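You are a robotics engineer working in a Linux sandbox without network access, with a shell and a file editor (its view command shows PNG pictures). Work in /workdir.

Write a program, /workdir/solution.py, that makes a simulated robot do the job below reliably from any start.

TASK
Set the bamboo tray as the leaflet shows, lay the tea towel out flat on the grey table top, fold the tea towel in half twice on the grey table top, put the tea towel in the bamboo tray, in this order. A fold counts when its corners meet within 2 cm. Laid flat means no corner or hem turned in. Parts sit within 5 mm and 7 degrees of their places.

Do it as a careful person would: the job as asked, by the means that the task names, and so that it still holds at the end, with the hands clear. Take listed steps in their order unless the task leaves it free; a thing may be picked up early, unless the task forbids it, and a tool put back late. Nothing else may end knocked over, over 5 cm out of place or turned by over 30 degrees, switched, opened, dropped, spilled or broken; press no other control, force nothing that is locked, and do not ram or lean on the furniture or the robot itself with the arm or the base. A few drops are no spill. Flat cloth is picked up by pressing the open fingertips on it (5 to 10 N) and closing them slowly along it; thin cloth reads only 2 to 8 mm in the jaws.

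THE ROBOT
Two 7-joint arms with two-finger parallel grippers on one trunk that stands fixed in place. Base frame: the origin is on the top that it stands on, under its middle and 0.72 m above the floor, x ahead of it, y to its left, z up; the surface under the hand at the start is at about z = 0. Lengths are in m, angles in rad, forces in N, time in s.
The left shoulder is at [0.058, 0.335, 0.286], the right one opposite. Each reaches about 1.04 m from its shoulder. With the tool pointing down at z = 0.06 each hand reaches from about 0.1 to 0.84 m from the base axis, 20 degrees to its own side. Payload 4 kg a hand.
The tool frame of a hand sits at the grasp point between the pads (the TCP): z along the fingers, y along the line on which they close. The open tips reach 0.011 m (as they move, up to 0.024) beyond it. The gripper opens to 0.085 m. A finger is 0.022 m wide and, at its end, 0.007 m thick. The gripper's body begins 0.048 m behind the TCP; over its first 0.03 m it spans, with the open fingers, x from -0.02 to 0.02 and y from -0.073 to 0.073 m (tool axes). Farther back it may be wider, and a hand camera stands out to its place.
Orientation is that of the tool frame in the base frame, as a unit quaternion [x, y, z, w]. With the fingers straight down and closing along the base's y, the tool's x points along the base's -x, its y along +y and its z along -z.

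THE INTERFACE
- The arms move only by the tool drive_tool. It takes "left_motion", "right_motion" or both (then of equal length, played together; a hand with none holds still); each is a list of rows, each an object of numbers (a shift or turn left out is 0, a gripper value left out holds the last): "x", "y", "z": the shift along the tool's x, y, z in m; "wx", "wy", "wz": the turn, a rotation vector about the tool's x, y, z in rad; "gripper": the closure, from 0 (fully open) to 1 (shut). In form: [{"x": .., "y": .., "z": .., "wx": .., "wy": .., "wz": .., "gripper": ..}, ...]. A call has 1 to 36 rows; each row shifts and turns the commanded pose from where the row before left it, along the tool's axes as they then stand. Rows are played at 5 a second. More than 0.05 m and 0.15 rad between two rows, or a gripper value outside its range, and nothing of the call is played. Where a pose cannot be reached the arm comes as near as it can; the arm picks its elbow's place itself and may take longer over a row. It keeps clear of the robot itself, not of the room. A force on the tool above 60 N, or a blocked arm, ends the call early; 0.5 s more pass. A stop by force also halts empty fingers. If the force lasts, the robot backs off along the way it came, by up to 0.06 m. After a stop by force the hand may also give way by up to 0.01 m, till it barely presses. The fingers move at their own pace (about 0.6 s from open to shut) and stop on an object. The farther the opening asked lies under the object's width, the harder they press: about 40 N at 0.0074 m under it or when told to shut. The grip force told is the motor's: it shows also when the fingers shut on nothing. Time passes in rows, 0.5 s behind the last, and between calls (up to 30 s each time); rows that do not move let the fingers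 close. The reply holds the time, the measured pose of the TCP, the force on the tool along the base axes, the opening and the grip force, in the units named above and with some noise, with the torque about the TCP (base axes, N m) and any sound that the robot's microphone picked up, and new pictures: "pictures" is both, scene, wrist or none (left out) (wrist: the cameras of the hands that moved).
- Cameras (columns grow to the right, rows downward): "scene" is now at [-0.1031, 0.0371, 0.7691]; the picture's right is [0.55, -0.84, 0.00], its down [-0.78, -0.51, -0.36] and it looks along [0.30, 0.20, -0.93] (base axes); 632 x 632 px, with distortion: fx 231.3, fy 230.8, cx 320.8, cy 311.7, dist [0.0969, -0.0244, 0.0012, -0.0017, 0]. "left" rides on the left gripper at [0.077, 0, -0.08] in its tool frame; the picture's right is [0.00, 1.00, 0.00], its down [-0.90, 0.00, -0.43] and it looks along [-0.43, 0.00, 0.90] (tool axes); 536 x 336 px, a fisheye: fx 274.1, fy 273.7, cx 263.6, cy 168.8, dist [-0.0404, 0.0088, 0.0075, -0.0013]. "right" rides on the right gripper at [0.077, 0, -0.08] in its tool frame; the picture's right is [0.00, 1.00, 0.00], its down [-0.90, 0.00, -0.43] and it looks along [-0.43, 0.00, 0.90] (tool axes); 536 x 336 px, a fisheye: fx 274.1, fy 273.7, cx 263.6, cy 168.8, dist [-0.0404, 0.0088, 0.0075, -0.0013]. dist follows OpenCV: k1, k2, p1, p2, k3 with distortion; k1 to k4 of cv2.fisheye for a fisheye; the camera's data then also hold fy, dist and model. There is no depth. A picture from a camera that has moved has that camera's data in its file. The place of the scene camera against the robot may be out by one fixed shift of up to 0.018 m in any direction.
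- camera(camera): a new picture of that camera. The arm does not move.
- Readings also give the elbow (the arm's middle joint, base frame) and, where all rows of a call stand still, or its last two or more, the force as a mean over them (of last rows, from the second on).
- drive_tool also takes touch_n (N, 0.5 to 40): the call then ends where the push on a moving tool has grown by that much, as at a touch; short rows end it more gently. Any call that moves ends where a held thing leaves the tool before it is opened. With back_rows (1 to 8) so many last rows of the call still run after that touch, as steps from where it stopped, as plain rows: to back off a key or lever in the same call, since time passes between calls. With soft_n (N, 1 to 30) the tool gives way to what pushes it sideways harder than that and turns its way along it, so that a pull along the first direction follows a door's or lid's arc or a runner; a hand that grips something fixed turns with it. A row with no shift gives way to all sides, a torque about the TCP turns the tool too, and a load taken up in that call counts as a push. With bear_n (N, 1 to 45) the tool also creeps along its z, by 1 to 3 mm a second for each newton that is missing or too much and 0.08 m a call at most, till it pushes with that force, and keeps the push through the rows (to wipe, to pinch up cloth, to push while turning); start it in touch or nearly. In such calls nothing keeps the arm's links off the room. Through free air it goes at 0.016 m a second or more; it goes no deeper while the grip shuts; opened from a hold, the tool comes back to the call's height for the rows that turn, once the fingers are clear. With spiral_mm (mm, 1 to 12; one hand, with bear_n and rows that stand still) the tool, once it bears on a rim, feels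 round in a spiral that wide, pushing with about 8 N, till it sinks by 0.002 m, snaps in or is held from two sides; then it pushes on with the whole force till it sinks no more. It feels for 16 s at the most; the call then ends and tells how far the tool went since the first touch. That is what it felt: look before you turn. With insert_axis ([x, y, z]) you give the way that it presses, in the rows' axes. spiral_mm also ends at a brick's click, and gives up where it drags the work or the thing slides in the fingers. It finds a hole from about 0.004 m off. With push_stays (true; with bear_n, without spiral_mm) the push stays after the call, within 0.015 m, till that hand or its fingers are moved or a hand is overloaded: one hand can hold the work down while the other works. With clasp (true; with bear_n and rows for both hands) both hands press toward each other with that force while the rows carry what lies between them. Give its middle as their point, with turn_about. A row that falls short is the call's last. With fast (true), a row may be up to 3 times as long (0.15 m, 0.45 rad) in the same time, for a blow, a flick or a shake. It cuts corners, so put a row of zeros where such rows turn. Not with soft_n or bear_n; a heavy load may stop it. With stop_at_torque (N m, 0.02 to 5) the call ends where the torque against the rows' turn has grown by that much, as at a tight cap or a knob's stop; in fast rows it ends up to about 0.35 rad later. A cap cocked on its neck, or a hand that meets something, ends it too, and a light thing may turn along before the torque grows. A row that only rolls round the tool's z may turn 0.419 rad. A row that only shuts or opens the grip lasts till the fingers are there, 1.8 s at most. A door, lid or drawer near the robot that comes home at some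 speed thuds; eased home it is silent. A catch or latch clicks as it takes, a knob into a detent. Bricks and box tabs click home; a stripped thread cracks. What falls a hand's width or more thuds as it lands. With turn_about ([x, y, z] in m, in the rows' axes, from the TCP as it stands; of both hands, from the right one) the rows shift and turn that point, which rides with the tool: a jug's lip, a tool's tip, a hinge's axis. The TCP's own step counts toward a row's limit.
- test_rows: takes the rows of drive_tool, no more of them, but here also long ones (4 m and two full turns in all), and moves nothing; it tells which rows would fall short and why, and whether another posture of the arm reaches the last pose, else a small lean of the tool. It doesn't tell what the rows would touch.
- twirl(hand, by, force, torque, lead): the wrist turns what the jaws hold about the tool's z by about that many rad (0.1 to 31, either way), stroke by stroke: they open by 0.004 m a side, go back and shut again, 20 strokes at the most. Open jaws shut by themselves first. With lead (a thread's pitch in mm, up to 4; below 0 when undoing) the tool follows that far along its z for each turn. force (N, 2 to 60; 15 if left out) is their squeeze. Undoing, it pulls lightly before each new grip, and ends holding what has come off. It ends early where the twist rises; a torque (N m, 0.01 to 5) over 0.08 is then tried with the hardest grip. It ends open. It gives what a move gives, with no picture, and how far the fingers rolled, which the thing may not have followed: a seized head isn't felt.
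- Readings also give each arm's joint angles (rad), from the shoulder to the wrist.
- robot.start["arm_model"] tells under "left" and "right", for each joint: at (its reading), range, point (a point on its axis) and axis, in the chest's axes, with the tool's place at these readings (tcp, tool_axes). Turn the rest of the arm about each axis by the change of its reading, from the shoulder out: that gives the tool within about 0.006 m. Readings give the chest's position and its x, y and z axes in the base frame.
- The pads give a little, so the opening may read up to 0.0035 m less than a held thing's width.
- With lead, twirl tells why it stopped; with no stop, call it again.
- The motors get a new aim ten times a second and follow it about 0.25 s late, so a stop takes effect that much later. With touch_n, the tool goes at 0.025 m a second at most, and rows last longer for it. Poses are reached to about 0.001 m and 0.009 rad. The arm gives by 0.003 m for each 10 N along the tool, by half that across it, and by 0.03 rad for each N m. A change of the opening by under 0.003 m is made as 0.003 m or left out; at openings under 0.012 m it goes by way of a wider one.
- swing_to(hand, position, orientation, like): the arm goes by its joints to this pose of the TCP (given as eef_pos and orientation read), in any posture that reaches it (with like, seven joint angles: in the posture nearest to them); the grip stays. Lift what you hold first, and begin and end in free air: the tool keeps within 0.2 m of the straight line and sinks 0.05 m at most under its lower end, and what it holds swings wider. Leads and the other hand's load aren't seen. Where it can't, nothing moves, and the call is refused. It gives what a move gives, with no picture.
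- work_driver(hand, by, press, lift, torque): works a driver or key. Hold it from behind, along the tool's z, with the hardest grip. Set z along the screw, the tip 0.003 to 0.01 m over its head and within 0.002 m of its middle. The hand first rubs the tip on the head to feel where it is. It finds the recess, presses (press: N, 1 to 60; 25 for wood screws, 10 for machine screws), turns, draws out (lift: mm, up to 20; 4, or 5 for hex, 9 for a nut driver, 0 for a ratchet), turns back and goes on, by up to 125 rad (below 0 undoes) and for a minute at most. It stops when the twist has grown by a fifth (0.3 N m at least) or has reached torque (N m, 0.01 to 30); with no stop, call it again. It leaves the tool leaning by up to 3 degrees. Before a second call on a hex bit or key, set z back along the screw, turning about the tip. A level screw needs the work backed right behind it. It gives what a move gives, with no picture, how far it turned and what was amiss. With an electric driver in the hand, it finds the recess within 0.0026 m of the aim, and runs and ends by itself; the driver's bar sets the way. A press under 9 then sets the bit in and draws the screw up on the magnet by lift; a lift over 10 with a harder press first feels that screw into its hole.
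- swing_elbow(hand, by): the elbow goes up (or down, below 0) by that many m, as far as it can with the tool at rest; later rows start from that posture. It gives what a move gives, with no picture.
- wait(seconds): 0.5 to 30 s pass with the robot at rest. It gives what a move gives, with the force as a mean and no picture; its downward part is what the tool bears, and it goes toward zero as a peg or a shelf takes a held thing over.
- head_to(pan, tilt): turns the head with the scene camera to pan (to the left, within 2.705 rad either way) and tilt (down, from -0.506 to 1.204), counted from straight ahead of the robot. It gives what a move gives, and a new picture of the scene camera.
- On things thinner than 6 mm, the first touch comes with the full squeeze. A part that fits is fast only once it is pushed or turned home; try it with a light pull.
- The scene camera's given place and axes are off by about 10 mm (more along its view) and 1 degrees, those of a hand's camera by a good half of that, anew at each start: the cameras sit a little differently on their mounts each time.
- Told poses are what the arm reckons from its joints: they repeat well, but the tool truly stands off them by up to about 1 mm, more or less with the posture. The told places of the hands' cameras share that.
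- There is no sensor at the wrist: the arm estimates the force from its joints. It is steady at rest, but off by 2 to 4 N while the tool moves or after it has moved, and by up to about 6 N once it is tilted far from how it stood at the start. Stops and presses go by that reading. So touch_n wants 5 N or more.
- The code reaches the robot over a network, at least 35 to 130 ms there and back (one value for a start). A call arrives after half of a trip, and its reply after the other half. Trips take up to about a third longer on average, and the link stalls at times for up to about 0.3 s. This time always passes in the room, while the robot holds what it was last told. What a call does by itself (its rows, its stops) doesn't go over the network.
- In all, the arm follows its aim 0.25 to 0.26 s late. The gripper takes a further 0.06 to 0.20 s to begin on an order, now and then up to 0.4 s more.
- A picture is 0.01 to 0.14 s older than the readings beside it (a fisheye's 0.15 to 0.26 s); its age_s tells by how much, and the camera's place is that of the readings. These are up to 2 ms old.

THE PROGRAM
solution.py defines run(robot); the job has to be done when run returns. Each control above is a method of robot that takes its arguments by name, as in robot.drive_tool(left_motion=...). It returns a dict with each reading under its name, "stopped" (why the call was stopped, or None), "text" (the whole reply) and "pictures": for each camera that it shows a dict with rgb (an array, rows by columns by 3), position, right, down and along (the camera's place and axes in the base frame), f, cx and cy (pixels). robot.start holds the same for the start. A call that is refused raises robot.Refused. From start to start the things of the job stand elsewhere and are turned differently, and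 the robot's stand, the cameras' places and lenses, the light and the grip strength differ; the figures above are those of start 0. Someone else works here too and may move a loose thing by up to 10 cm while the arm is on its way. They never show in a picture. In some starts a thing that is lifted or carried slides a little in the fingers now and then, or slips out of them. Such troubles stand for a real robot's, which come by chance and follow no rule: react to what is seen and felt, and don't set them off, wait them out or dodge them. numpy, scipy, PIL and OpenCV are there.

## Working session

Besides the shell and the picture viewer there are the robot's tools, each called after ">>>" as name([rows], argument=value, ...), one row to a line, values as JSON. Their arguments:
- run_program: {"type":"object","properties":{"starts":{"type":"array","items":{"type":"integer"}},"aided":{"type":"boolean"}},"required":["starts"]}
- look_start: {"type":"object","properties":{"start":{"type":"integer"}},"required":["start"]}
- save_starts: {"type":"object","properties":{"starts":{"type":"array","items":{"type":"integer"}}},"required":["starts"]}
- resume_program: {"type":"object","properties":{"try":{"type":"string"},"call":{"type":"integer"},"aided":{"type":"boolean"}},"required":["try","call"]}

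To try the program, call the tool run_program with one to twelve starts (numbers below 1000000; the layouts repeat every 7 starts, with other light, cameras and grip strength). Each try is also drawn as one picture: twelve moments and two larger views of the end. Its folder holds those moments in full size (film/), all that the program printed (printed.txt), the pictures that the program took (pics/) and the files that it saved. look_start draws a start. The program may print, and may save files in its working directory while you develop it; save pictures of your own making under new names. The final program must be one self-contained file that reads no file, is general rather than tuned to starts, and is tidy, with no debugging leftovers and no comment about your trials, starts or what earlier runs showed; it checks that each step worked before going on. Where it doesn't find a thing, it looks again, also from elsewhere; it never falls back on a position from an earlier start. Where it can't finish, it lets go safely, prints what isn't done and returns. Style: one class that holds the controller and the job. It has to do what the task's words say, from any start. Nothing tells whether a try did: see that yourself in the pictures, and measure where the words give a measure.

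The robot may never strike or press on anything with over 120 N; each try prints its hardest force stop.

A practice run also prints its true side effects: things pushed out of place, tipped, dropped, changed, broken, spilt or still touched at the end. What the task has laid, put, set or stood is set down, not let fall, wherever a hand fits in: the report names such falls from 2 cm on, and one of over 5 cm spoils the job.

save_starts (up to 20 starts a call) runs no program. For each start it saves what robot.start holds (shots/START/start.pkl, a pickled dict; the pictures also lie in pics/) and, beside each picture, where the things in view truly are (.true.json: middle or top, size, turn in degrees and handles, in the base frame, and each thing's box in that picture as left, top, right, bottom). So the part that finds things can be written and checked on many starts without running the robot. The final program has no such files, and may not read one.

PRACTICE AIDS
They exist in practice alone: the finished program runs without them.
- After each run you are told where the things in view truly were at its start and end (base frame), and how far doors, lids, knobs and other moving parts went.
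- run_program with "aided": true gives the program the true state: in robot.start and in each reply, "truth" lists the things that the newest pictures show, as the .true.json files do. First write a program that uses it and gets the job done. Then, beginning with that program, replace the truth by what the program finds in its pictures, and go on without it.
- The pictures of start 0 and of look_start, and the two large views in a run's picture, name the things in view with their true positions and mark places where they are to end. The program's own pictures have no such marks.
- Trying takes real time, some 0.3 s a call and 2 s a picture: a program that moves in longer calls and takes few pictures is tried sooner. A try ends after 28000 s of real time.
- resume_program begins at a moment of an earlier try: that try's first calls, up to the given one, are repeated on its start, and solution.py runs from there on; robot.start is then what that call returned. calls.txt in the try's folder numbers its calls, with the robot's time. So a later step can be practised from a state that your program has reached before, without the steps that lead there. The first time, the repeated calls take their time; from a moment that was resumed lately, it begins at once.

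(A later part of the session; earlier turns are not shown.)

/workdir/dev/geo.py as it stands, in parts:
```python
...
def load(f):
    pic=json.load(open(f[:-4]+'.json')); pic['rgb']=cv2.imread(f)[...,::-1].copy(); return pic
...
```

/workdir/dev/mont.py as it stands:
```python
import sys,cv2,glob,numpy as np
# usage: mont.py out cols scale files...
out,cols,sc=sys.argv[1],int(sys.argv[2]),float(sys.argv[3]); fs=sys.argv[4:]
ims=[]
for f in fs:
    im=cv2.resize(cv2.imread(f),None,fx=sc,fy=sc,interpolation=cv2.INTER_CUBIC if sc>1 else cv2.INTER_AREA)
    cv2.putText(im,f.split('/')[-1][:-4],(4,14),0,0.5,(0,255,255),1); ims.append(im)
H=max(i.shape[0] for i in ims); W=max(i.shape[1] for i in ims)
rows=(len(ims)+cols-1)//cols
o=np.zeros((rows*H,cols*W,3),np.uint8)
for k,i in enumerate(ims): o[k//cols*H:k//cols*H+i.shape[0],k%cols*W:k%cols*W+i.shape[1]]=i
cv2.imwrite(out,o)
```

View /workdir/v/a.png

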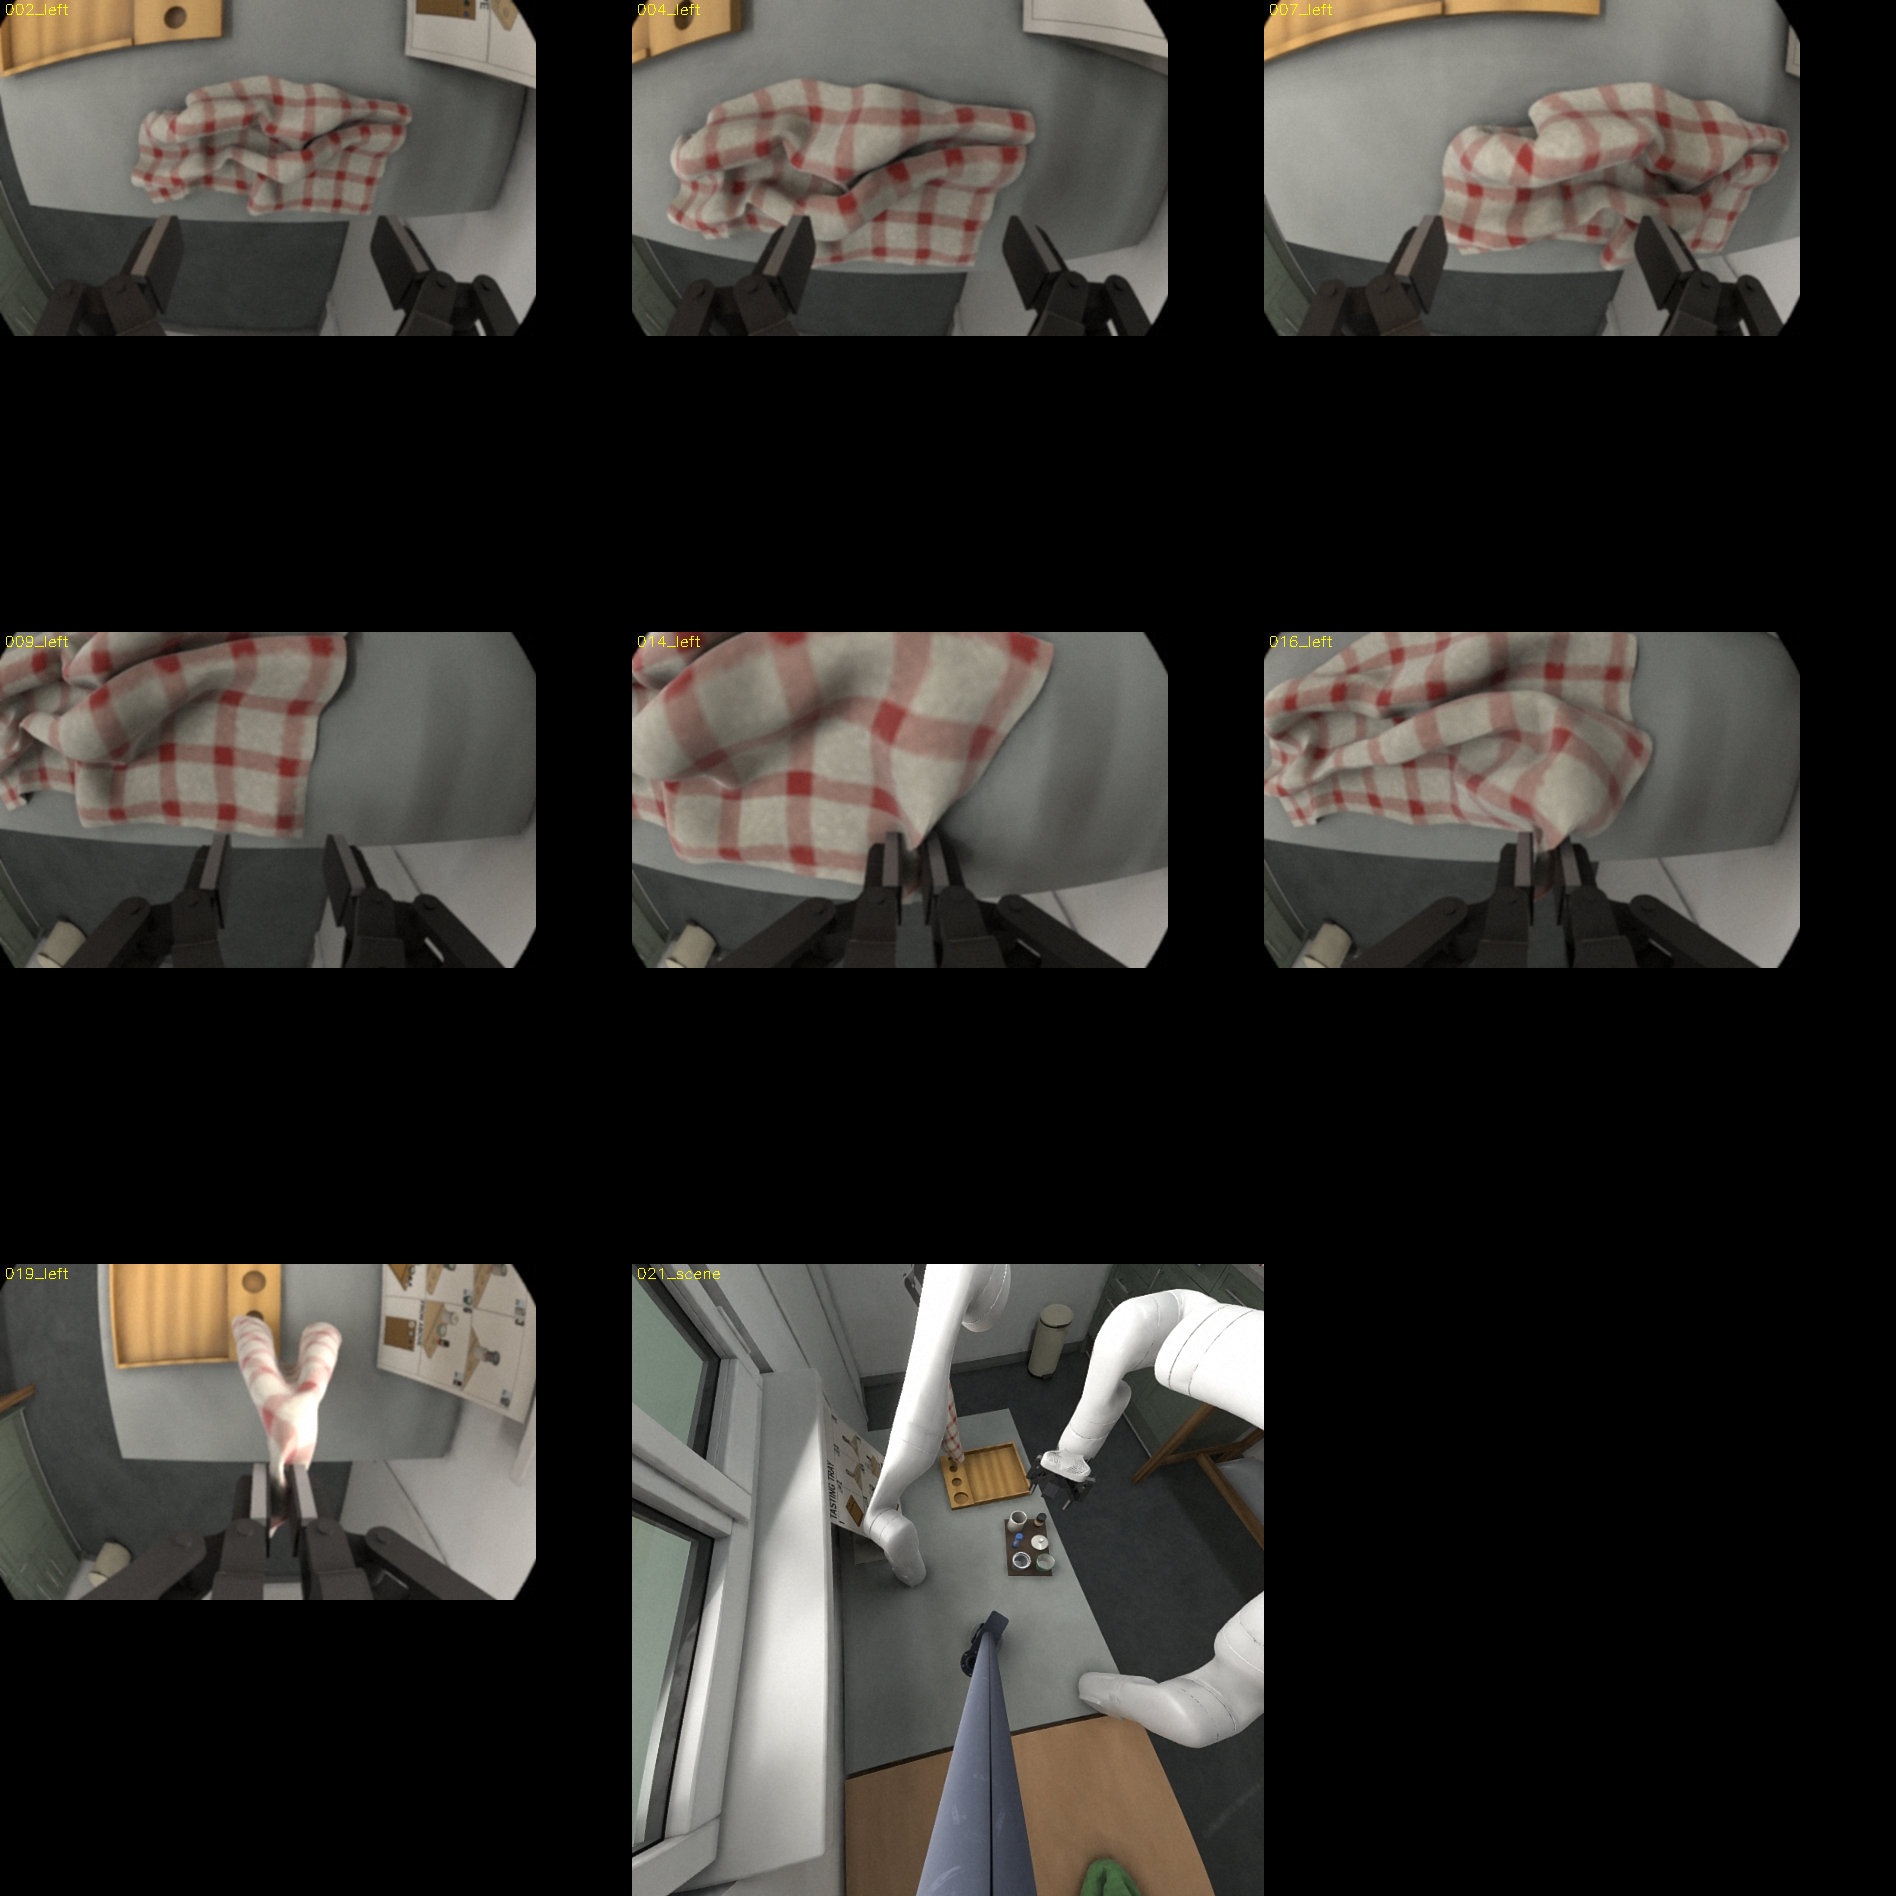

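```bash
cd /workdir; cat > dev/base.py <<'EOF'
import numpy as np, cv2, pickle, time
from scipy.spatial.transform import Rotation as Rot

def unit(v):
    v=np.asarray(v,float); return v/np.linalg.norm(v)
U=np.array([1,1,0])/2**.5; V=np.array([-1,1,0])/2**.5; Z=np.array([0,0,1.])
def uv(p): p=np.asarray(p,float); return np.stack([p[...,:2]@U[:2],p[...,:2]@V[:2]],-1)
def uvz(p): p=np.asarray(p,float); return np.concatenate([uv(p),p[...,2:]],-1)
def xy(u,v,z=0): return u*U+v*V+np.array([0,0,z])
def D(a): return np.radians(a)
def down(yaw, lean=0.0, toward=0.0):
    """table-frame degrees: camera side along yaw; fingertips lean toward `toward`"""
    yaw=D(yaw+45); t=D(toward+45)
    x=np.array([np.cos(yaw),np.sin(yaw),0.]); z=np.array([0,0,-1.])
    R=np.column_stack([x,np.cross(z,x),z])
    return Rot.from_rotvec(np.cross(z,[np.cos(t),np.sin(t),0])*D(lean)).as_matrix()@R
class B:
    def __init__(s,robot):
        s.r=robot; s.last=robot.start; s.n=0
        s.model=robot.start.get('arm_model') or ARM
        s.t0=time.time()
    def fk(s,h,q):
        m=s.model[h]; chest=np.array(s.last['chest position'])
        R=np.eye(3); t=np.zeros(3); pts=[]; axs=[]
        for p,a,q0,qq in zip(m['point'],m['axis'],m['at'],q):
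            p=np.array(p);a=unit(a)
            pts.append(R@p+t+chest); axs.append(R@a)
            r=cv2.Rodrigues(a*(qq-q0))[0]
            t=R@(p-r@p)+t; R=R@r
        return R@np.array(m['tcp'])+t+chest, R@np.array(m['tool_axes']).T, np.array(pts), np.array(axs)
    def ik(s,h,p,R,q3=0.0):
        sg=1 if h=='right' else -1
        base=np.array(s.model[h]['point'][0]); w=p-0.31*R[:,2]
        phi=np.arctan2(*(w-base)[1::-1]); psi=np.arctan2(R[1,0],R[0,0])
        q=np.array([sg*phi,0.6,q3,1.5,0,1.0,sg*((psi-phi+np.pi)%(2*np.pi)-np.pi)])
        lim=np.array(s.model[h]['range'])
        for i in range(60):
            a,A,pts,ax=s.fk(h,q)
            e=np.r_[p-a,0.3*Rot.from_matrix(R@A.T).as_rotvec()]
            J=np.vstack([np.cross(ax,a-pts).T,0.3*ax.T]); J[:,2]=0
            q=np.clip(q+J.T@np.linalg.solve(J@J.T+1e-3*np.eye(6),e),lim[:,0],lim[:,1])
            if np.linalg.norm(e)<1e-4: break
        return q,np.linalg.norm(e)
    def pose(s,h):
        return np.array(s.last[h+'_eef_pos'],float), Rot.from_quat(s.last[h+'_orientation']).as_matrix()
    def tell(s,h,p,R):
        a,A=s.pose(h)
        print(h[0],np.round(uvz(a),3).tolist(),'err %.4f %.3f'%(np.linalg.norm(a-p),Rot.from_matrix(A.T@R).magnitude()),'q',np.round(s.last[h+'_joint angles'],1).tolist(),'F',s.last[h+'_wrist_force'],'w',s.last[h+'_width'],'t',s.last['time_s'])
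    def swing(s,h,p,R,q3=0.0):
        q,e=s.ik(h,p,R,q3)
        try:
            s.last=s.r.swing_to(hand=h,position=list(map(float,p)),orientation=Rot.from_matrix(R).as_quat().tolist(),like=q.tolist())
            if s.last['stopped']: print('stopped',s.last['stopped'])
        except s.r.Refused as ex: print('refused',ex,np.round(q,2),e); return False
        s.tell(h,p,R); return True
    def rows(s,ways,step,turn):
        cur={h:s.pose(h) for h in ways}; out={h:[] for h in ways}
        for k in range(len(next(iter(ways.values())))):
            n=1; rv={}
            for h in ways:
                p,R=cur[h]; w=ways[h][k]
                rv[h]=Rot.from_matrix(R.T@w[1]).as_rotvec()
                n=max(n,int(np.ceil(max(np.linalg.norm(w[0]-p)/step,np.linalg.norm(rv[h])/turn))))
            for h in ways:
                p,R=cur[h]; w=ways[h][k]; d=(w[0]-p)/n; dR=Rot.from_rotvec(rv[h]/n).as_matrix()
                for i in range(n):
                    row=dict(zip(('x','y','z','wx','wy','wz'),map(float,np.r_[R.T@d,rv[h]/n])))
                    if len(w)>2 and w[2] is not None: row['gripper']=float(w[2])
                    out[h].append(row); R=R@dR
                cur[h]=(w[0],R)
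        return out
    def go2(s,ways,step=0.04,turn=0.13,**kw):
        rows=s.rows(ways,step,turn)
        for i in range(0,len(next(iter(rows.values()))),36):
            s.last=s.r.drive_tool(**{h+'_motion':rows[h][i:i+36] for h in rows},**kw)
            if s.last['stopped']: print('stopped',s.last['stopped'][:70]); break
        for h in ways: s.tell(h,*ways[h][-1][:2])
        return s.last
    def go(s,h,way,**kw): return s.go2({h:way},**kw)
    def shot(s,c):
        r=s.r.camera(camera=c); pic=r['pictures'][c]
        s.n+=1
        pickle.dump(dict(pic=pic,truth=r.get('truth'),reading={k:v for k,v in s.last.items() if k not in('pictures','truth')}),open(f'shot_{s.n:03d}_{c}.pkl','wb'))
        s.truth={t['name']:t for t in r.get('truth',[])}
        return pic
    def towel(s,cam='scene'):
        s.shot(cam); t=s.truth.get('tea towel')
        if t is None: print('  towel not seen'); return None
        c=np.array(t['own_corners']); print('  towel',np.round(uvz(c),3).tolist(),'sides',np.round(np.linalg.norm(c-np.roll(c,-1,0),axis=1),3),'open',t['lies_open'],'top',t['top_z'])
        return c
    def pinch(s,h,p,R,g0=0.5,force=7):
        s.go(h,[(np.r_[p[:2],0.08],R,g0),(np.r_[p[:2],0.037],R,g0)])
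        s.go(h,[(np.r_[p[:2],0.0],R,g0)],step=0.005,touch_n=6)
        s.last=s.r.drive_tool(**{h+'_motion':[dict(gripper=g) for g in np.linspace(g0,1,8).tolist()]+[{}]},bear_n=force)
        s.tell(h,p,R)
EOF
python3 - <<'EOF'
import pickle
d=pickle.load(open('/workdir/shots/0/start.pkl','rb'))
open('/workdir/dev/base.py','a').write('ARM='+repr(d['arm_model'])+'\n')
EOF
cat dev/base.py > solution.py; cat >> solution.py <<'EOF'
def run(robot):
    b=B(robot)
    b.swing('left',xy(0.47,-0.02,0.2),down(-45))
    b.swing('right',xy(0.25,-0.12,0.25),down(-45,45,135))
    b.shot('right')
    b.swing('right',xy(0.2,-0.1,0.2),down(0))
    b.shot('right')
    for u,v,z in [(0.16,-0.1,0.15),(0.16,0,0.05),(0.16,0.11,0.05),(0.16,0.11,0.28),(0.16,-0.1,0.28)]:
        b.go('right',[(xy(u,v,z),down(0))])
    b.shot('scene')
    for u,v,z in [(0.46,-0.1,0.28),(0.46,0.1,0.28),(0.46,0.1,0.05),(0.46,-0.1,0.05)]:
        b.go('left',[(xy(u,v,z),down(-90,15,180))])
        if z<0.1: b.shot('scene')
    print(time.time()-b.t0)
EOF
```

```text
(no output)
```

>>> run_program(starts=[3,5], aided=true)

```text
start 3: the program ran to its end; ended at 35 s after 17 calls; force stops 0; side effects: none; picture: runs/005_start3/film.png
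truly, at the start (base frame, m): brewing cup middle [0.368, 0.116, 0.037], turned 48.0 degrees; steel infuser middle [0.261, -0.003, 0.032], turned 48.0 degrees; china lid middle [0.382, 0.009, 0.021], turned 48.0 degrees; tasting bowl middle [0.322, -0.058, 0.027], turned 48.0 degrees; sample jar middle [0.438, 0.066, 0.032], turned 48.0 degrees; sand timer middle [0.311, 0.06, 0.042], turned 48.0 degrees; tea towel middle [0.588, 0.655, 0.017], its own corners [[0.648, 0.542, 0.001], [0.746, 0.611, 0.001], [0.558, 0.821, 0.001], [0.446, 0.727, 0.001]], 43% lying open; grey table top top [0.235, 0.289, 0.0], turned -135.0 degrees; bamboo tray top [0.589, 0.309, 0.006], turned 45.0 degrees; short parts board middle [0.344, 0.03, 0.003], turned 48.0 degrees; tasting leaflet middle [0.204, 0.595, 0.133], turned 58.0 degrees; bamboo tray middle [0.56, 0.338, 0.012], turned 45.0 degrees
truly, at the end (base frame, m): brewing cup middle [0.368, 0.116, 0.037], turned 48.0 degrees; steel infuser middle [0.261, -0.003, 0.032], turned 48.0 degrees; china lid middle [0.382, 0.009, 0.021], turned 48.0 degrees; tasting bowl middle [0.322, -0.058, 0.027], turned 48.0 degrees; sample jar middle [0.438, 0.066, 0.032], turned 48.0 degrees; sand timer middle [0.311, 0.06, 0.042], turned 48.0 degrees; tea towel middle [0.588, 0.655, 0.017], its own corners [[0.648, 0.542, 0.001], [0.746, 0.611, 0.001], [0.558, 0.821, 0.001], [0.446, 0.727, 0.001]], 43% lying open; grey table top top [0.235, 0.289, 0.0], turned -135.0 degrees; bamboo tray top [0.589, 0.309, 0.006], turned 45.0 degrees; bamboo tray middle [0.56, 0.338, 0.012], turned 45.0 degrees; short parts board middle [0.344, 0.03, 0.003], turned 48.0 degrees; tasting leaflet middle [0.204, 0.595, 0.133], turned 58.0 degrees
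l [0.47, -0.02, 0.2] err 0.0004 0.003 q [0.1, 0.1, 0.0, 2.1, -0.0, 0.9, -0.0] F [0.5, 0.5, -0.2] w 0.0851 t 8.1
r [0.25, -0.12, 0.25] err 0.0006 0.005 q [0.8, 0.8, -0.0, 1.1, -0.5, 1.8, -0.7] F [-0.4, -0.5, -1.0] w 0.0851 t 17.5
r [0.2, -0.1, 0.2] err 0.0005 0.004 q [1.2, 0.4, -0.1, 1.7, 0.0, 1.0, -0.4] F [-0.2, -0.1, -0.7] w 0.0851 t 20.5
r [0.159, -0.1, 0.151] err 0.0012 0.004 q [1.2, 0.4, -0.0, 1.9, 0.0, 0.8, -0.5] F [0.1, -0.5, -0.5] w 0.0851 t 21.5
r [0.16, 0.0, 0.05] err 0.0007 0.003 q [1.4, 0.7, -0.0, 1.8, 0.0, 0.6, -0.7] F [0.0, -2.0, 0.6] w 0.0851 t 23.0
r [0.16, 0.11, 0.05] err 0.0004 0.005 q [1.6, 0.8, -0.0, 1.6, 0.0, 0.8, -0.8] F [-0.1, -0.8, -0.2] w 0.0851 t 24.2
r [0.161, 0.109, 0.082] err 0.1981 0.002 q [1.6, 0.7, -0.0, 1.5, 0.0, 0.9, -0.8] F [1.5, 0.4, 0.4] w 0.0851 t 24.9
r [0.159, -0.101, 0.279] err 0.0014 0.005 q [1.2, 0.2, -0.0, 1.7, 0.0, 1.2, -0.5] F [0.3, -0.6, 0.9] w 0.0851 t 27.2
l [0.46, -0.1, 0.28] err 0.0002 0.005 q [0.0, 0.2, -0.1, 1.7, -0.2, 1.4, 0.8] F [-0.9, 0.8, -1.4] w 0.0851 t 29.3
l [0.459, 0.101, 0.28] err 0.0010 0.003 q [-0.3, -0.0, 0.2, 2.0, -0.1, 1.4, 1.3] F [0.5, 1.4, 0.6] w 0.0851 t 31.2
l [0.46, 0.1, 0.049] err 0.0014 0.002 q [-0.4, 0.5, 0.1, 2.4, -0.2, 0.5, 1.5] F [-1.4, 0.0, 0.1] w 0.0851 t 32.9
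l [0.46, -0.1, 0.051] err 0.0015 0.004 q [0.1, 0.6, 0.0, 2.0, -0.3, 0.7, 1.0] F [-0.5, 1.5, 0.9] w 0.0851 t 34.5
28.447051525115967

start 5: the program ran to its end; ended at 37 s after 17 calls; force stops 0; side effects: none; picture: runs/005_start5/film.png
truly, at the start (base frame, m): brewing cup middle [0.388, 0.118, 0.037], turned 35.0 degrees; steel infuser middle [0.258, 0.025, 0.032], turned 35.0 degrees; china lid middle [0.379, 0.01, 0.021], turned 35.0 degrees; tasting bowl middle [0.306, -0.042, 0.027], turned 35.0 degrees; sample jar middle [0.446, 0.054, 0.032], turned 35.0 degrees; sand timer middle [0.32, 0.075, 0.042], turned 35.0 degrees; tea towel middle [0.588, 0.655, 0.017], its own corners [[0.648, 0.542, 0.001], [0.746, 0.611, 0.001], [0.558, 0.821, 0.001], [0.446, 0.727, 0.001]], 43% lying open; grey table top top [0.235, 0.289, 0.0], turned -135.0 degrees; bamboo tray top [0.589, 0.309, 0.006], turned 45.0 degrees; tasting leaflet middle [0.223, 0.575, 0.133], turned 53.0 degrees; short parts board middle [0.346, 0.039, 0.003], turned 35.0 degrees; bamboo tray middle [0.56, 0.338, 0.012], turned 45.0 degrees
truly, at the end (base frame, m): brewing cup middle [0.388, 0.118, 0.037], turned 35.0 degrees; steel infuser middle [0.258, 0.025, 0.032], turned 35.0 degrees; china lid middle [0.379, 0.01, 0.021], turned 35.0 degrees; tasting bowl middle [0.306, -0.042, 0.027], turned 35.0 degrees; sample jar middle [0.446, 0.054, 0.032], turned 35.0 degrees; sand timer middle [0.32, 0.075, 0.042], turned 35.0 degrees; tea towel middle [0.588, 0.655, 0.017], its own corners [[0.648, 0.542, 0.001], [0.746, 0.611, 0.001], [0.558, 0.821, 0.001], [0.446, 0.727, 0.001]], 43% lying open; grey table top top [0.235, 0.289, 0.0], turned -135.0 degrees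; bamboo tray top [0.589, 0.309, 0.006], turned 45.0 degrees; bamboo tray middle [0.56, 0.338, 0.012], turned 45.0 degrees; short parts board middle [0.346, 0.039, 0.003], turned 35.0 degrees; tasting leaflet middle [0.223, 0.575, 0.133], turned 53.0 degrees
l [0.471, -0.02, 0.2] err 0.0006 0.006 q [-0.0, 0.1, -0.1, 2.1, 0.0, 0.9, -0.1] F [0.1, 0.2, -1.7] w 0.0851 t 7.9
r [0.25, -0.119, 0.25] err 0.0008 0.004 q [0.8, 0.8, 0.0, 1.1, -0.5, 1.8, -0.7] F [0.6, -1.4, -0.3] w 0.0851 t 17.4
r [0.2, -0.1, 0.2] err 0.0006 0.001 q [1.2, 0.4, -0.0, 1.7, 0.0, 1.0, -0.4] F [0.3, -0.8, 0.8] w 0.0851 t 20.5
r [0.159, -0.1, 0.15] err 0.0007 0.003 q [1.2, 0.4, -0.0, 1.9, 0.0, 0.8, -0.5] F [0.4, 0.7, 1.0] w 0.0851 t 21.5
r [0.159, 0.0, 0.05] err 0.0008 0.006 q [1.4, 0.7, -0.0, 1.8, 0.0, 0.6, -0.7] F [-1.1, 0.7, -0.9] w 0.0851 t 23.1
r [0.16, 0.11, 0.05] err 0.0006 0.006 q [1.6, 0.8, -0.0, 1.6, 0.0, 0.8, -0.8] F [0.2, -1.9, 0.7] w 0.0851 t 24.5
r [0.16, 0.109, 0.074] err 0.2058 0.002 q [1.6, 0.8, -0.0, 1.6, 0.0, 0.8, -0.8] F [-0.7, -0.1, -0.5] w 0.0851 t 25.3
r [0.161, -0.098, 0.279] err 0.0019 0.002 q [1.2, 0.2, -0.0, 1.7, 0.0, 1.2, -0.5] F [-1.0, 0.0, 0.5] w 0.0851 t 28.2
l [0.459, -0.099, 0.281] err 0.0016 0.011 q [-0.0, 0.2, -0.1, 1.7, -0.2, 1.4, 0.8] F [0.2, -1.1, -0.3] w 0.0851 t 30.3
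l [0.458, 0.1, 0.279] err 0.0018 0.005 q [-0.3, -0.0, 0.1, 2.0, -0.1, 1.4, 1.3] F [-0.5, 0.6, -0.9] w 0.0851 t 32.0
l [0.461, 0.1, 0.05] err 0.0007 0.004 q [-0.4, 0.5, 0.1, 2.4, -0.2, 0.5, 1.5] F [-0.8, -0.6, -1.2] w 0.0851 t 34.0
l [0.46, -0.099, 0.05] err 0.0010 0.004 q [0.0, 0.6, 0.0, 2.0, -0.3, 0.7, 1.0] F [0.4, -1.1, -1.1] w 0.0851 t 36.4
30.67754077911377
```

```bash
cd /workdir; ls -ld --time-style=full-iso runs/*; R=$(ls -d runs/*|tail -2|head -1); python3 dev/mont.py v/a.png 2 1 $(ls $R/pics/*right.png | tail -n +2);python3 dev/mont.py v/b.png 3 0.8  $(ls $R/pics/*scene.png|tail -3)
```

```text
drwxr-xr-x 3 agent agent 4096 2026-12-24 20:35:21.127971530 +0000 runs/002_start1
drwxr-xr-x 4 agent agent 4096 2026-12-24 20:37:24.007976712 +0000 runs/003_start0
drwxr-xr-x 4 agent agent 4096 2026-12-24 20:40:43.227985115 +0000 runs/004_start0
drwxr-xr-x 4 agent agent 4096 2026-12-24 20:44:42.199995195 +0000 runs/005_start3
drwxr-xr-x 4 agent agent 4096 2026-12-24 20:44:43.159995235 +0000 runs/005_start5
```

View /workdir/v/a.png

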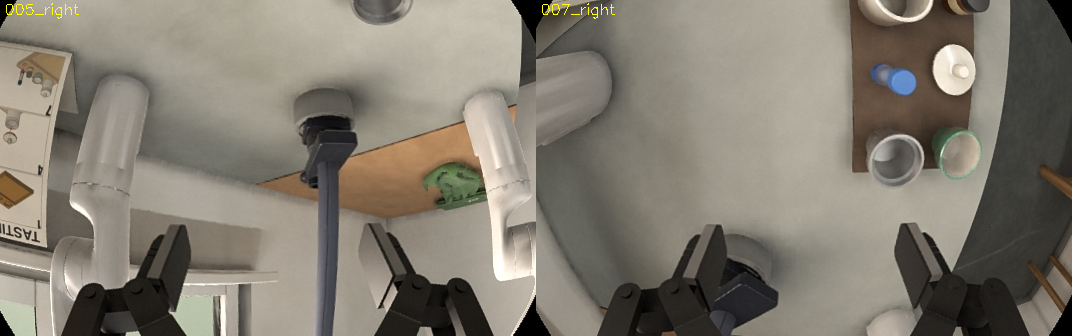

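View /workdir/v/b.png

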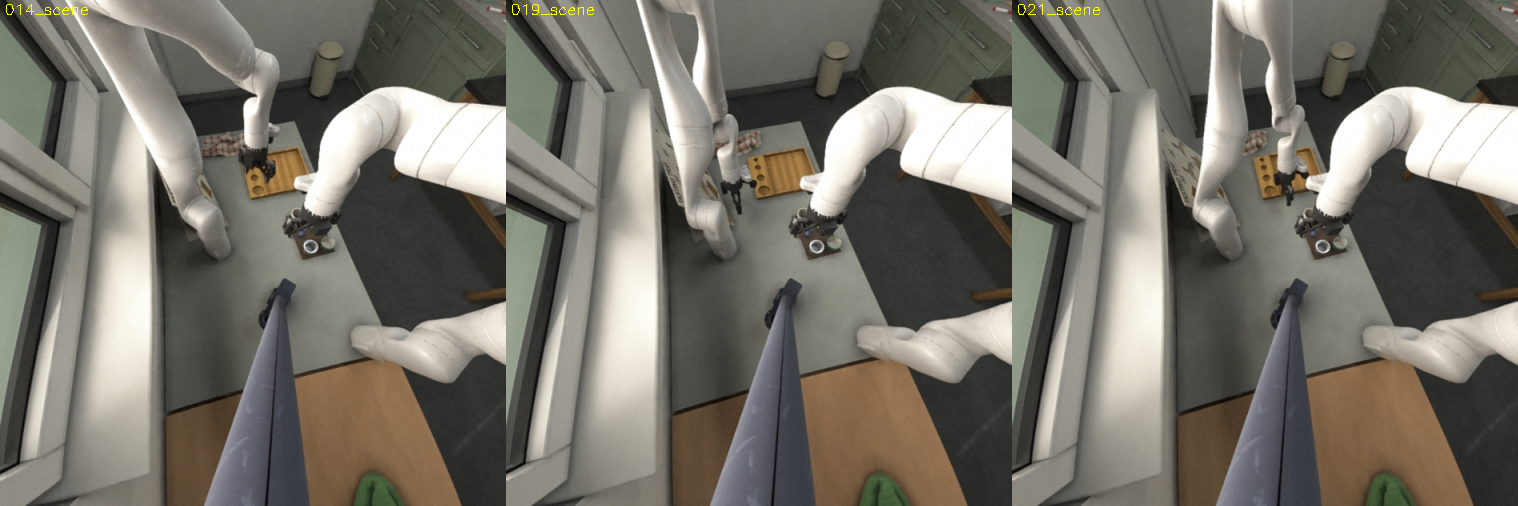

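```bash
cd /workdir; cat dev/base.py > solution.py; cat >> solution.py <<'EOF'
B.tell=lambda *a:None
def run(robot):
    b=B(robot)
    b.shot('scene'); T=dict(b.truth)
    b.swing('right',xy(0.12,-0.42,0.3),down(0))
    b.swing('left',xy(0.62,-0.1,0.27),down(-35))
    b.shot('left')
    for u,v,z,yaw in [(0.63,-0.06,0.13,-125),(0.63,-0.08,0.24,-150),(0.63,-0.06,0.22,40),(0.63,-0.05,0.12,70),(0.62,-0.04,0.11,0)]:
        b.go('left',[(xy(u,v,z),down(yaw))]); b.shot('left')
    b.go('left',[(xy(0.56,-0.02,0.2),down(-90,0)),(xy(0.56,-0.0,0.2),down(-90,25,90))]); b.shot('left')
    for u,v,z,yaw in [(0.28,-0.22,0.25,-90),(0.28,-0.22,0.2,-180),(0.28,-0.22,0.2,0)]:
        b.go('left',[(xy(u,v,z),down(yaw))]); b.shot('left')
    for n in ['brewing cup','steel infuser','china lid','tasting bowl','sample jar','sand timer']:
        c=T[n]['centre']
        b.go('left',[(np.r_[c[:2],0.12],down(-45))]); b.shot('left')
    b.go('left',[(xy(0.6,-0.1,0.3),down(-45))])
    if abs(robot.start['left_eef_pos'][1]-0.6224)<0.00005:
        b.swing('right',xy(0.16,0.05,0.06),down(0))
        print(robot.test_rows(right_motion=[dict(y=-0.06),dict(z=-0.1),dict(z=-0.1)])['text'][:600])
        b.go('right',[(xy(0.16,0,0.2),down(0))])
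        b.swing('right',xy(0.29,-0.42,0.2),down(-20))
        b.swing('right',xy(0.29,-0.42,0.07),down(90,70,90)); b.shot('right')
        b.go('right',[(xy(0.2,-0.39,0.06),down(90,80,90))]); b.shot('right')
        b.go('right',[(xy(0.36,-0.41,0.06),down(90,80,90))]); b.shot('right')
EOF
```

```text
(no output)
```

>>> run_program(starts=[0,1,2,3,4,5,6], aided=true)

```text
start 0: the program ran to its end; ended at 65 s after 45 calls; force stops 0; side effects: none; picture: runs/006_start0/film.png
truly, at the start (base frame, m): brewing cup middle [0.418, 0.117, 0.037], turned 32.0 degrees; steel infuser middle [0.283, 0.031, 0.032], turned 32.0 degrees; china lid middle [0.403, 0.01, 0.021], turned 32.0 degrees; tasting bowl middle [0.327, -0.038, 0.027], turned 32.0 degrees; sample jar middle [0.472, 0.051, 0.032], turned 32.0 degrees; sand timer middle [0.348, 0.078, 0.042], turned 32.0 degrees; tea towel middle [0.589, 0.655, 0.017], its own corners [[0.648, 0.542, 0.001], [0.747, 0.611, 0.001], [0.558, 0.821, 0.001], [0.446, 0.727, 0.001]], 43% lying open; grey table top top [0.235, 0.288, 0.0], turned -135.0 degrees; bamboo tray top [0.589, 0.309, 0.006], turned 45.0 degrees; short parts board middle [0.372, 0.04, 0.003], turned 32.0 degrees; tasting leaflet middle [0.19, 0.602, 0.133], turned 45.0 degrees; bamboo tray middle [0.56, 0.338, 0.012], turned 45.0 degrees
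truly, at the end (base frame, m): brewing cup middle [0.418, 0.117, 0.037], turned 32.0 degrees; steel infuser middle [0.283, 0.031, 0.032], turned 32.0 degrees; china lid middle [0.403, 0.01, 0.021], turned 32.0 degrees; tasting bowl middle [0.327, -0.038, 0.027], turned 32.0 degrees; sample jar middle [0.472, 0.051, 0.032], turned 32.0 degrees; sand timer middle [0.348, 0.078, 0.042], turned 32.0 degrees; tea towel middle [0.589, 0.655, 0.017], its own corners [[0.648, 0.542, 0.001], [0.747, 0.611, 0.001], [0.558, 0.821, 0.001], [0.446, 0.727, 0.001]], 43% lying open; grey table top top [0.235, 0.288, 0.0], turned -135.0 degrees; bamboo tray top [0.589, 0.309, 0.006], turned 45.0 degrees; short parts board middle [0.372, 0.04, 0.003], turned 32.0 degrees; bamboo tray middle [0.56, 0.338, 0.012], turned 45.0 degrees
right hand would fall short: row 2, 3 (row 2: the arm would meet the other arm; short by 0.081 m and 0.0 rad; another posture of the arm reaches the last pose)

start 1: the program ran to its end; ended at 42 s after 35 calls; force stops 0; side effects: none; picture: runs/006_start1/film.png
truly, at the start (base frame, m): brewing cup middle [0.396, 0.122, 0.037], turned 40.0 degrees; steel infuser middle [0.274, 0.019, 0.032], turned 40.0 degrees; china lid middle [0.396, 0.014, 0.021], turned 40.0 degrees; tasting bowl middle [0.327, -0.044, 0.027], turned 40.0 degrees; sample jar middle [0.459, 0.064, 0.032], turned 40.0 degrees; sand timer middle [0.332, 0.074, 0.042], turned 40.0 degrees; tea towel middle [0.588, 0.655, 0.017], its own corners [[0.648, 0.542, 0.001], [0.746, 0.611, 0.001], [0.558, 0.821, 0.001], [0.446, 0.727, 0.001]], 43% lying open; grey table top top [0.235, 0.289, 0.0], turned -135.0 degrees; bamboo tray top [0.589, 0.309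, 0.006], turned 45.0 degrees; short parts board middle [0.361, 0.04, 0.003], turned 40.0 degrees; tasting leaflet middle [0.227, 0.585, 0.133], turned 46.0 degrees; bamboo tray middle [0.56, 0.338, 0.012], turned 45.0 degrees
truly, at the end (base frame, m): brewing cup middle [0.396, 0.122, 0.037], turned 40.0 degrees; steel infuser middle [0.274, 0.019, 0.032], turned 40.0 degrees; china lid middle [0.396, 0.014, 0.021], turned 40.0 degrees; tasting bowl middle [0.327, -0.044, 0.027], turned 40.0 degrees; sample jar middle [0.459, 0.064, 0.032], turned 40.0 degrees; sand timer middle [0.332, 0.074, 0.042], turned 40.0 degrees; tea towel middle [0.588, 0.655, 0.017], its own corners [[0.648, 0.542, 0.001], [0.746, 0.611, 0.001], [0.558, 0.821, 0.001], [0.446, 0.727, 0.001]], 43% lying open; grey table top top [0.235, 0.289, 0.0], turned -135.0 degrees; bamboo tray top [0.589, 0.309, 0.006], turned 45.0 degrees; short parts board middle [0.361, 0.04, 0.003], turned 40.0 degrees; bamboo tray middle [0.56, 0.338, 0.012], turned 45.0 degrees

start 2: the program ran to its end; ended at 47 s after 35 calls; force stops 0; side effects: none; picture: runs/006_start2/film.png
truly, at the start (base frame, m): brewing cup middle [0.408, 0.128, 0.037], turned 36.0 degrees; steel infuser middle [0.279, 0.033, 0.032], turned 36.0 degrees; china lid middle [0.4, 0.02, 0.021], turned 36.0 degrees; tasting bowl middle [0.328, -0.033, 0.027], turned 36.0 degrees; sample jar middle [0.467, 0.065, 0.032], turned 36.0 degrees; sand timer middle [0.341, 0.084, 0.042], turned 36.0 degrees; tea towel middle [0.589, 0.655, 0.017], its own corners [[0.648, 0.542, 0.001], [0.747, 0.611, 0.001], [0.558, 0.821, 0.001], [0.446, 0.727, 0.001]], 43% lying open; grey table top top [0.235, 0.288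, 0.0], turned -135.0 degrees; bamboo tray top [0.589, 0.309, 0.006], turned 45.0 degrees; short parts board middle [0.367, 0.048, 0.003], turned 36.0 degrees; tasting leaflet middle [0.219, 0.565, 0.133], turned 40.0 degrees; bamboo tray middle [0.56, 0.338, 0.012], turned 45.0 degrees
truly, at the end (base frame, m): brewing cup middle [0.408, 0.128, 0.037], turned 36.0 degrees; steel infuser middle [0.279, 0.033, 0.032], turned 36.0 degrees; china lid middle [0.4, 0.02, 0.021], turned 36.0 degrees; tasting bowl middle [0.328, -0.033, 0.027], turned 36.0 degrees; sample jar middle [0.467, 0.065, 0.032], turned 36.0 degrees; sand timer middle [0.341, 0.084, 0.042], turned 36.0 degrees; tea towel middle [0.589, 0.655, 0.017], its own corners [[0.648, 0.542, 0.001], [0.747, 0.611, 0.001], [0.558, 0.821, 0.001], [0.446, 0.727, 0.001]], 43% lying open; grey table top top [0.235, 0.288, 0.0], turned -135.0 degrees; bamboo tray top [0.589, 0.309, 0.006], turned 45.0 degrees; bamboo tray middle [0.56, 0.338, 0.012], turned 45.0 degrees; short parts board middle [0.367, 0.048, 0.003], turned 36.0 degrees; tasting leaflet middle [0.219, 0.565, 0.133], turned 40.0 degrees

start 3: the program ran to its end; ended at 48 s after 35 calls; force stops 0; side effects: none; picture: runs/006_start3/film.png
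truly, at the start (base frame, m): brewing cup middle [0.368, 0.116, 0.037], turned 48.0 degrees; steel infuser middle [0.261, -0.003, 0.032], turned 48.0 degrees; china lid middle [0.382, 0.009, 0.021], turned 48.0 degrees; tasting bowl middle [0.322, -0.058, 0.027], turned 48.0 degrees; sample jar middle [0.438, 0.066, 0.032], turned 48.0 degrees; sand timer middle [0.311, 0.06, 0.042], turned 48.0 degrees; tea towel middle [0.588, 0.655, 0.017], its own corners [[0.648, 0.542, 0.001], [0.746, 0.611, 0.001], [0.558, 0.821, 0.001], [0.446, 0.727, 0.001]], 43% lying open; grey table top top [0.235, 0.289, 0.0], turned -135.0 degrees; bamboo tray top [0.589, 0.309, 0.006], turned 45.0 degrees; short parts board middle [0.344, 0.03, 0.003], turned 48.0 degrees; tasting leaflet middle [0.204, 0.595, 0.133], turned 58.0 degrees; bamboo tray middle [0.56, 0.338, 0.012], turned 45.0 degrees
truly, at the end (base frame, m): brewing cup middle [0.368, 0.116, 0.037], turned 48.0 degrees; steel infuser middle [0.261, -0.003, 0.032], turned 48.0 degrees; china lid middle [0.382, 0.009, 0.021], turned 48.0 degrees; tasting bowl middle [0.322, -0.058, 0.027], turned 48.0 degrees; sample jar middle [0.438, 0.066, 0.032], turned 48.0 degrees; sand timer middle [0.311, 0.06, 0.042], turned 48.0 degrees; tea towel middle [0.588, 0.655, 0.017], its own corners [[0.648, 0.542, 0.001], [0.746, 0.611, 0.001], [0.558, 0.821, 0.001], [0.446, 0.727, 0.001]], 43% lying open; grey table top top [0.235, 0.289, 0.0], turned -135.0 degrees; bamboo tray top [0.589, 0.309, 0.006], turned 45.0 degrees; bamboo tray middle [0.56, 0.338, 0.012], turned 45.0 degrees; short parts board middle [0.344, 0.03, 0.003], turned 48.0 degrees; tasting leaflet middle [0.204, 0.595, 0.133], turned 58.0 degrees

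start 4: the program ran to its end; ended at 48 s after 35 calls; force stops 0; side effects: none; picture: runs/006_start4/film.png
truly, at the start (base frame, m): brewing cup middle [0.408, 0.124, 0.037], turned 40.0 degrees; steel infuser middle [0.286, 0.02, 0.032], turned 40.0 degrees; china lid middle [0.408, 0.016, 0.021], turned 40.0 degrees; tasting bowl middle [0.339, -0.042, 0.027], turned 40.0 degrees; sample jar middle [0.471, 0.065, 0.032], turned 40.0 degrees; sand timer middle [0.344, 0.076, 0.042], turned 40.0 degrees; tea towel middle [0.588, 0.655, 0.017], its own corners [[0.648, 0.542, 0.001], [0.746, 0.611, 0.001], [0.558, 0.821, 0.001], [0.446, 0.727, 0.001]], 43% lying open; grey table top top [0.235, 0.289, 0.0], turned -135.0 degrees; bamboo tray top [0.589, 0.309, 0.006], turned 45.0 degrees; short parts board middle [0.373, 0.041, 0.003], turned 40.0 degrees; bamboo tray middle [0.56, 0.338, 0.012], turned 45.0 degrees; tasting leaflet middle [0.189, 0.62, 0.133], turned 41.0 degrees
truly, at the end (base frame, m): brewing cup middle [0.408, 0.124, 0.037], turned 40.0 degrees; steel infuser middle [0.286, 0.02, 0.032], turned 40.0 degrees; china lid middle [0.408, 0.016, 0.021], turned 40.0 degrees; tasting bowl middle [0.339, -0.042, 0.027], turned 40.0 degrees; sample jar middle [0.471, 0.065, 0.032], turned 40.0 degrees; sand timer middle [0.344, 0.076, 0.042], turned 40.0 degrees; tea towel middle [0.588, 0.655, 0.017], its own corners [[0.648, 0.542, 0.001], [0.746, 0.611, 0.001], [0.558, 0.821, 0.001], [0.446, 0.727, 0.001]], 43% lying open; grey table top top [0.235, 0.289, 0.0], turned -135.0 degrees; bamboo tray top [0.589, 0.309, 0.006], turned 45.0 degrees; bamboo tray middle [0.56, 0.338, 0.012], turned 45.0 degrees; short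 parts board middle [0.373, 0.041, 0.003], turned 40.0 degrees

start 5: the program ran to its end; ended at 42 s after 35 calls; force stops 0; side effects: none; picture: runs/006_start5/film.png
truly, at the start (base frame, m): brewing cup middle [0.388, 0.118, 0.037], turned 35.0 degrees; steel infuser middle [0.258, 0.025, 0.032], turned 35.0 degrees; china lid middle [0.379, 0.01, 0.021], turned 35.0 degrees; tasting bowl middle [0.306, -0.042, 0.027], turned 35.0 degrees; sample jar middle [0.446, 0.054, 0.032], turned 35.0 degrees; sand timer middle [0.32, 0.075, 0.042], turned 35.0 degrees; tea towel middle [0.588, 0.655, 0.017], its own corners [[0.648, 0.542, 0.001], [0.746, 0.611, 0.001], [0.558, 0.821, 0.001], [0.446, 0.727, 0.001]], 43% lying open; grey table top top [0.235, 0.289, 0.0], turned -135.0 degrees; bamboo tray top [0.589, 0.309, 0.006], turned 45.0 degrees; tasting leaflet middle [0.223, 0.575, 0.133], turned 53.0 degrees; short parts board middle [0.346, 0.039, 0.003], turned 35.0 degrees; bamboo tray middle [0.56, 0.338, 0.012], turned 45.0 degrees
truly, at the end (base frame, m): brewing cup middle [0.388, 0.118, 0.037], turned 35.0 degrees; steel infuser middle [0.258, 0.025, 0.032], turned 35.0 degrees; china lid middle [0.379, 0.01, 0.021], turned 35.0 degrees; tasting bowl middle [0.306, -0.042, 0.027], turned 35.0 degrees; sample jar middle [0.446, 0.054, 0.032], turned 35.0 degrees; sand timer middle [0.32, 0.075, 0.042], turned 35.0 degrees; tea towel middle [0.588, 0.655, 0.017], its own corners [[0.648, 0.542, 0.001], [0.746, 0.611, 0.001], [0.558, 0.821, 0.001], [0.446, 0.727, 0.001]], 43% lying open; grey table top top [0.235, 0.289, 0.0], turned -135.0 degrees; bamboo tray top [0.589, 0.309, 0.006], turned 45.0 degrees; short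 parts board middle [0.346, 0.039, 0.003], turned 35.0 degrees; bamboo tray middle [0.56, 0.338, 0.012], turned 45.0 degrees

start 6: the program ran to its end; ended at 50 s after 35 calls; force stops 0; side effects: none; picture: runs/006_start6/film.png
truly, at the start (base frame, m): brewing cup middle [0.402, 0.113, 0.037], turned 34.0 degrees; steel infuser middle [0.27, 0.023, 0.032], turned 34.0 degrees; china lid middle [0.391, 0.006, 0.021], turned 34.0 degrees; tasting bowl middle [0.316, -0.045, 0.027], turned 34.0 degrees; sample jar middle [0.458, 0.048, 0.032], turned 34.0 degrees; sand timer middle [0.333, 0.072, 0.042], turned 34.0 degrees; tea towel middle [0.588, 0.655, 0.017], its own corners [[0.648, 0.542, 0.001], [0.746, 0.611, 0.001], [0.558, 0.821, 0.001], [0.446, 0.727, 0.001]], 43% lying open; grey table top top [0.235, 0.289, 0.0], turned -135.0 degrees; bamboo tray top [0.589, 0.309, 0.006], turned 45.0 degrees; tasting leaflet middle [0.206, 0.612, 0.133], turned 45.0 degrees; short parts board middle [0.359, 0.035, 0.003], turned 34.0 degrees; bamboo tray middle [0.56, 0.338, 0.012], turned 45.0 degrees
truly, at the end (base frame, m): brewing cup middle [0.402, 0.113, 0.037], turned 34.0 degrees; steel infuser middle [0.27, 0.023, 0.032], turned 34.0 degrees; china lid middle [0.391, 0.006, 0.021], turned 34.0 degrees; tasting bowl middle [0.316, -0.045, 0.027], turned 34.0 degrees; sample jar middle [0.458, 0.048, 0.032], turned 34.0 degrees; sand timer middle [0.333, 0.072, 0.042], turned 34.0 degrees; tea towel middle [0.588, 0.655, 0.017], its own corners [[0.648, 0.542, 0.001], [0.746, 0.611, 0.001], [0.558, 0.821, 0.001], [0.446, 0.727, 0.001]], 43% lying open; grey table top top [0.235, 0.289, 0.0], turned -135.0 degrees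; bamboo tray top [0.589, 0.309, 0.006], turned 45.0 degrees; bamboo tray middle [0.56, 0.338, 0.012], turned 45.0 degrees; short parts board middle [0.359, 0.035, 0.003], turned 34.0 degrees; tasting leaflet middle [0.206, 0.612, 0.133], turned 45.0 degrees
```

```bash
cd /workdir; ls runs; python3 dev/mont.py v/a.png 3 1 $(ls runs/006_start0/pics/*left.png | tail -n +2 | head -6) $(ls runs/006_start0/pics/*right.png | tail -n +2);  python3 dev/mont.py v/b.png 3 1 $(for i in 0 1 2 3 4 5 6; do ls runs/006_start$i/pics/*left.png | sed -n 8p; done)
```

```text
002_start1
003_start0
004_start0
005_start3
005_start5
006_start0
006_start1
006_start2
006_start3
006_start4
006_start5
006_start6
```

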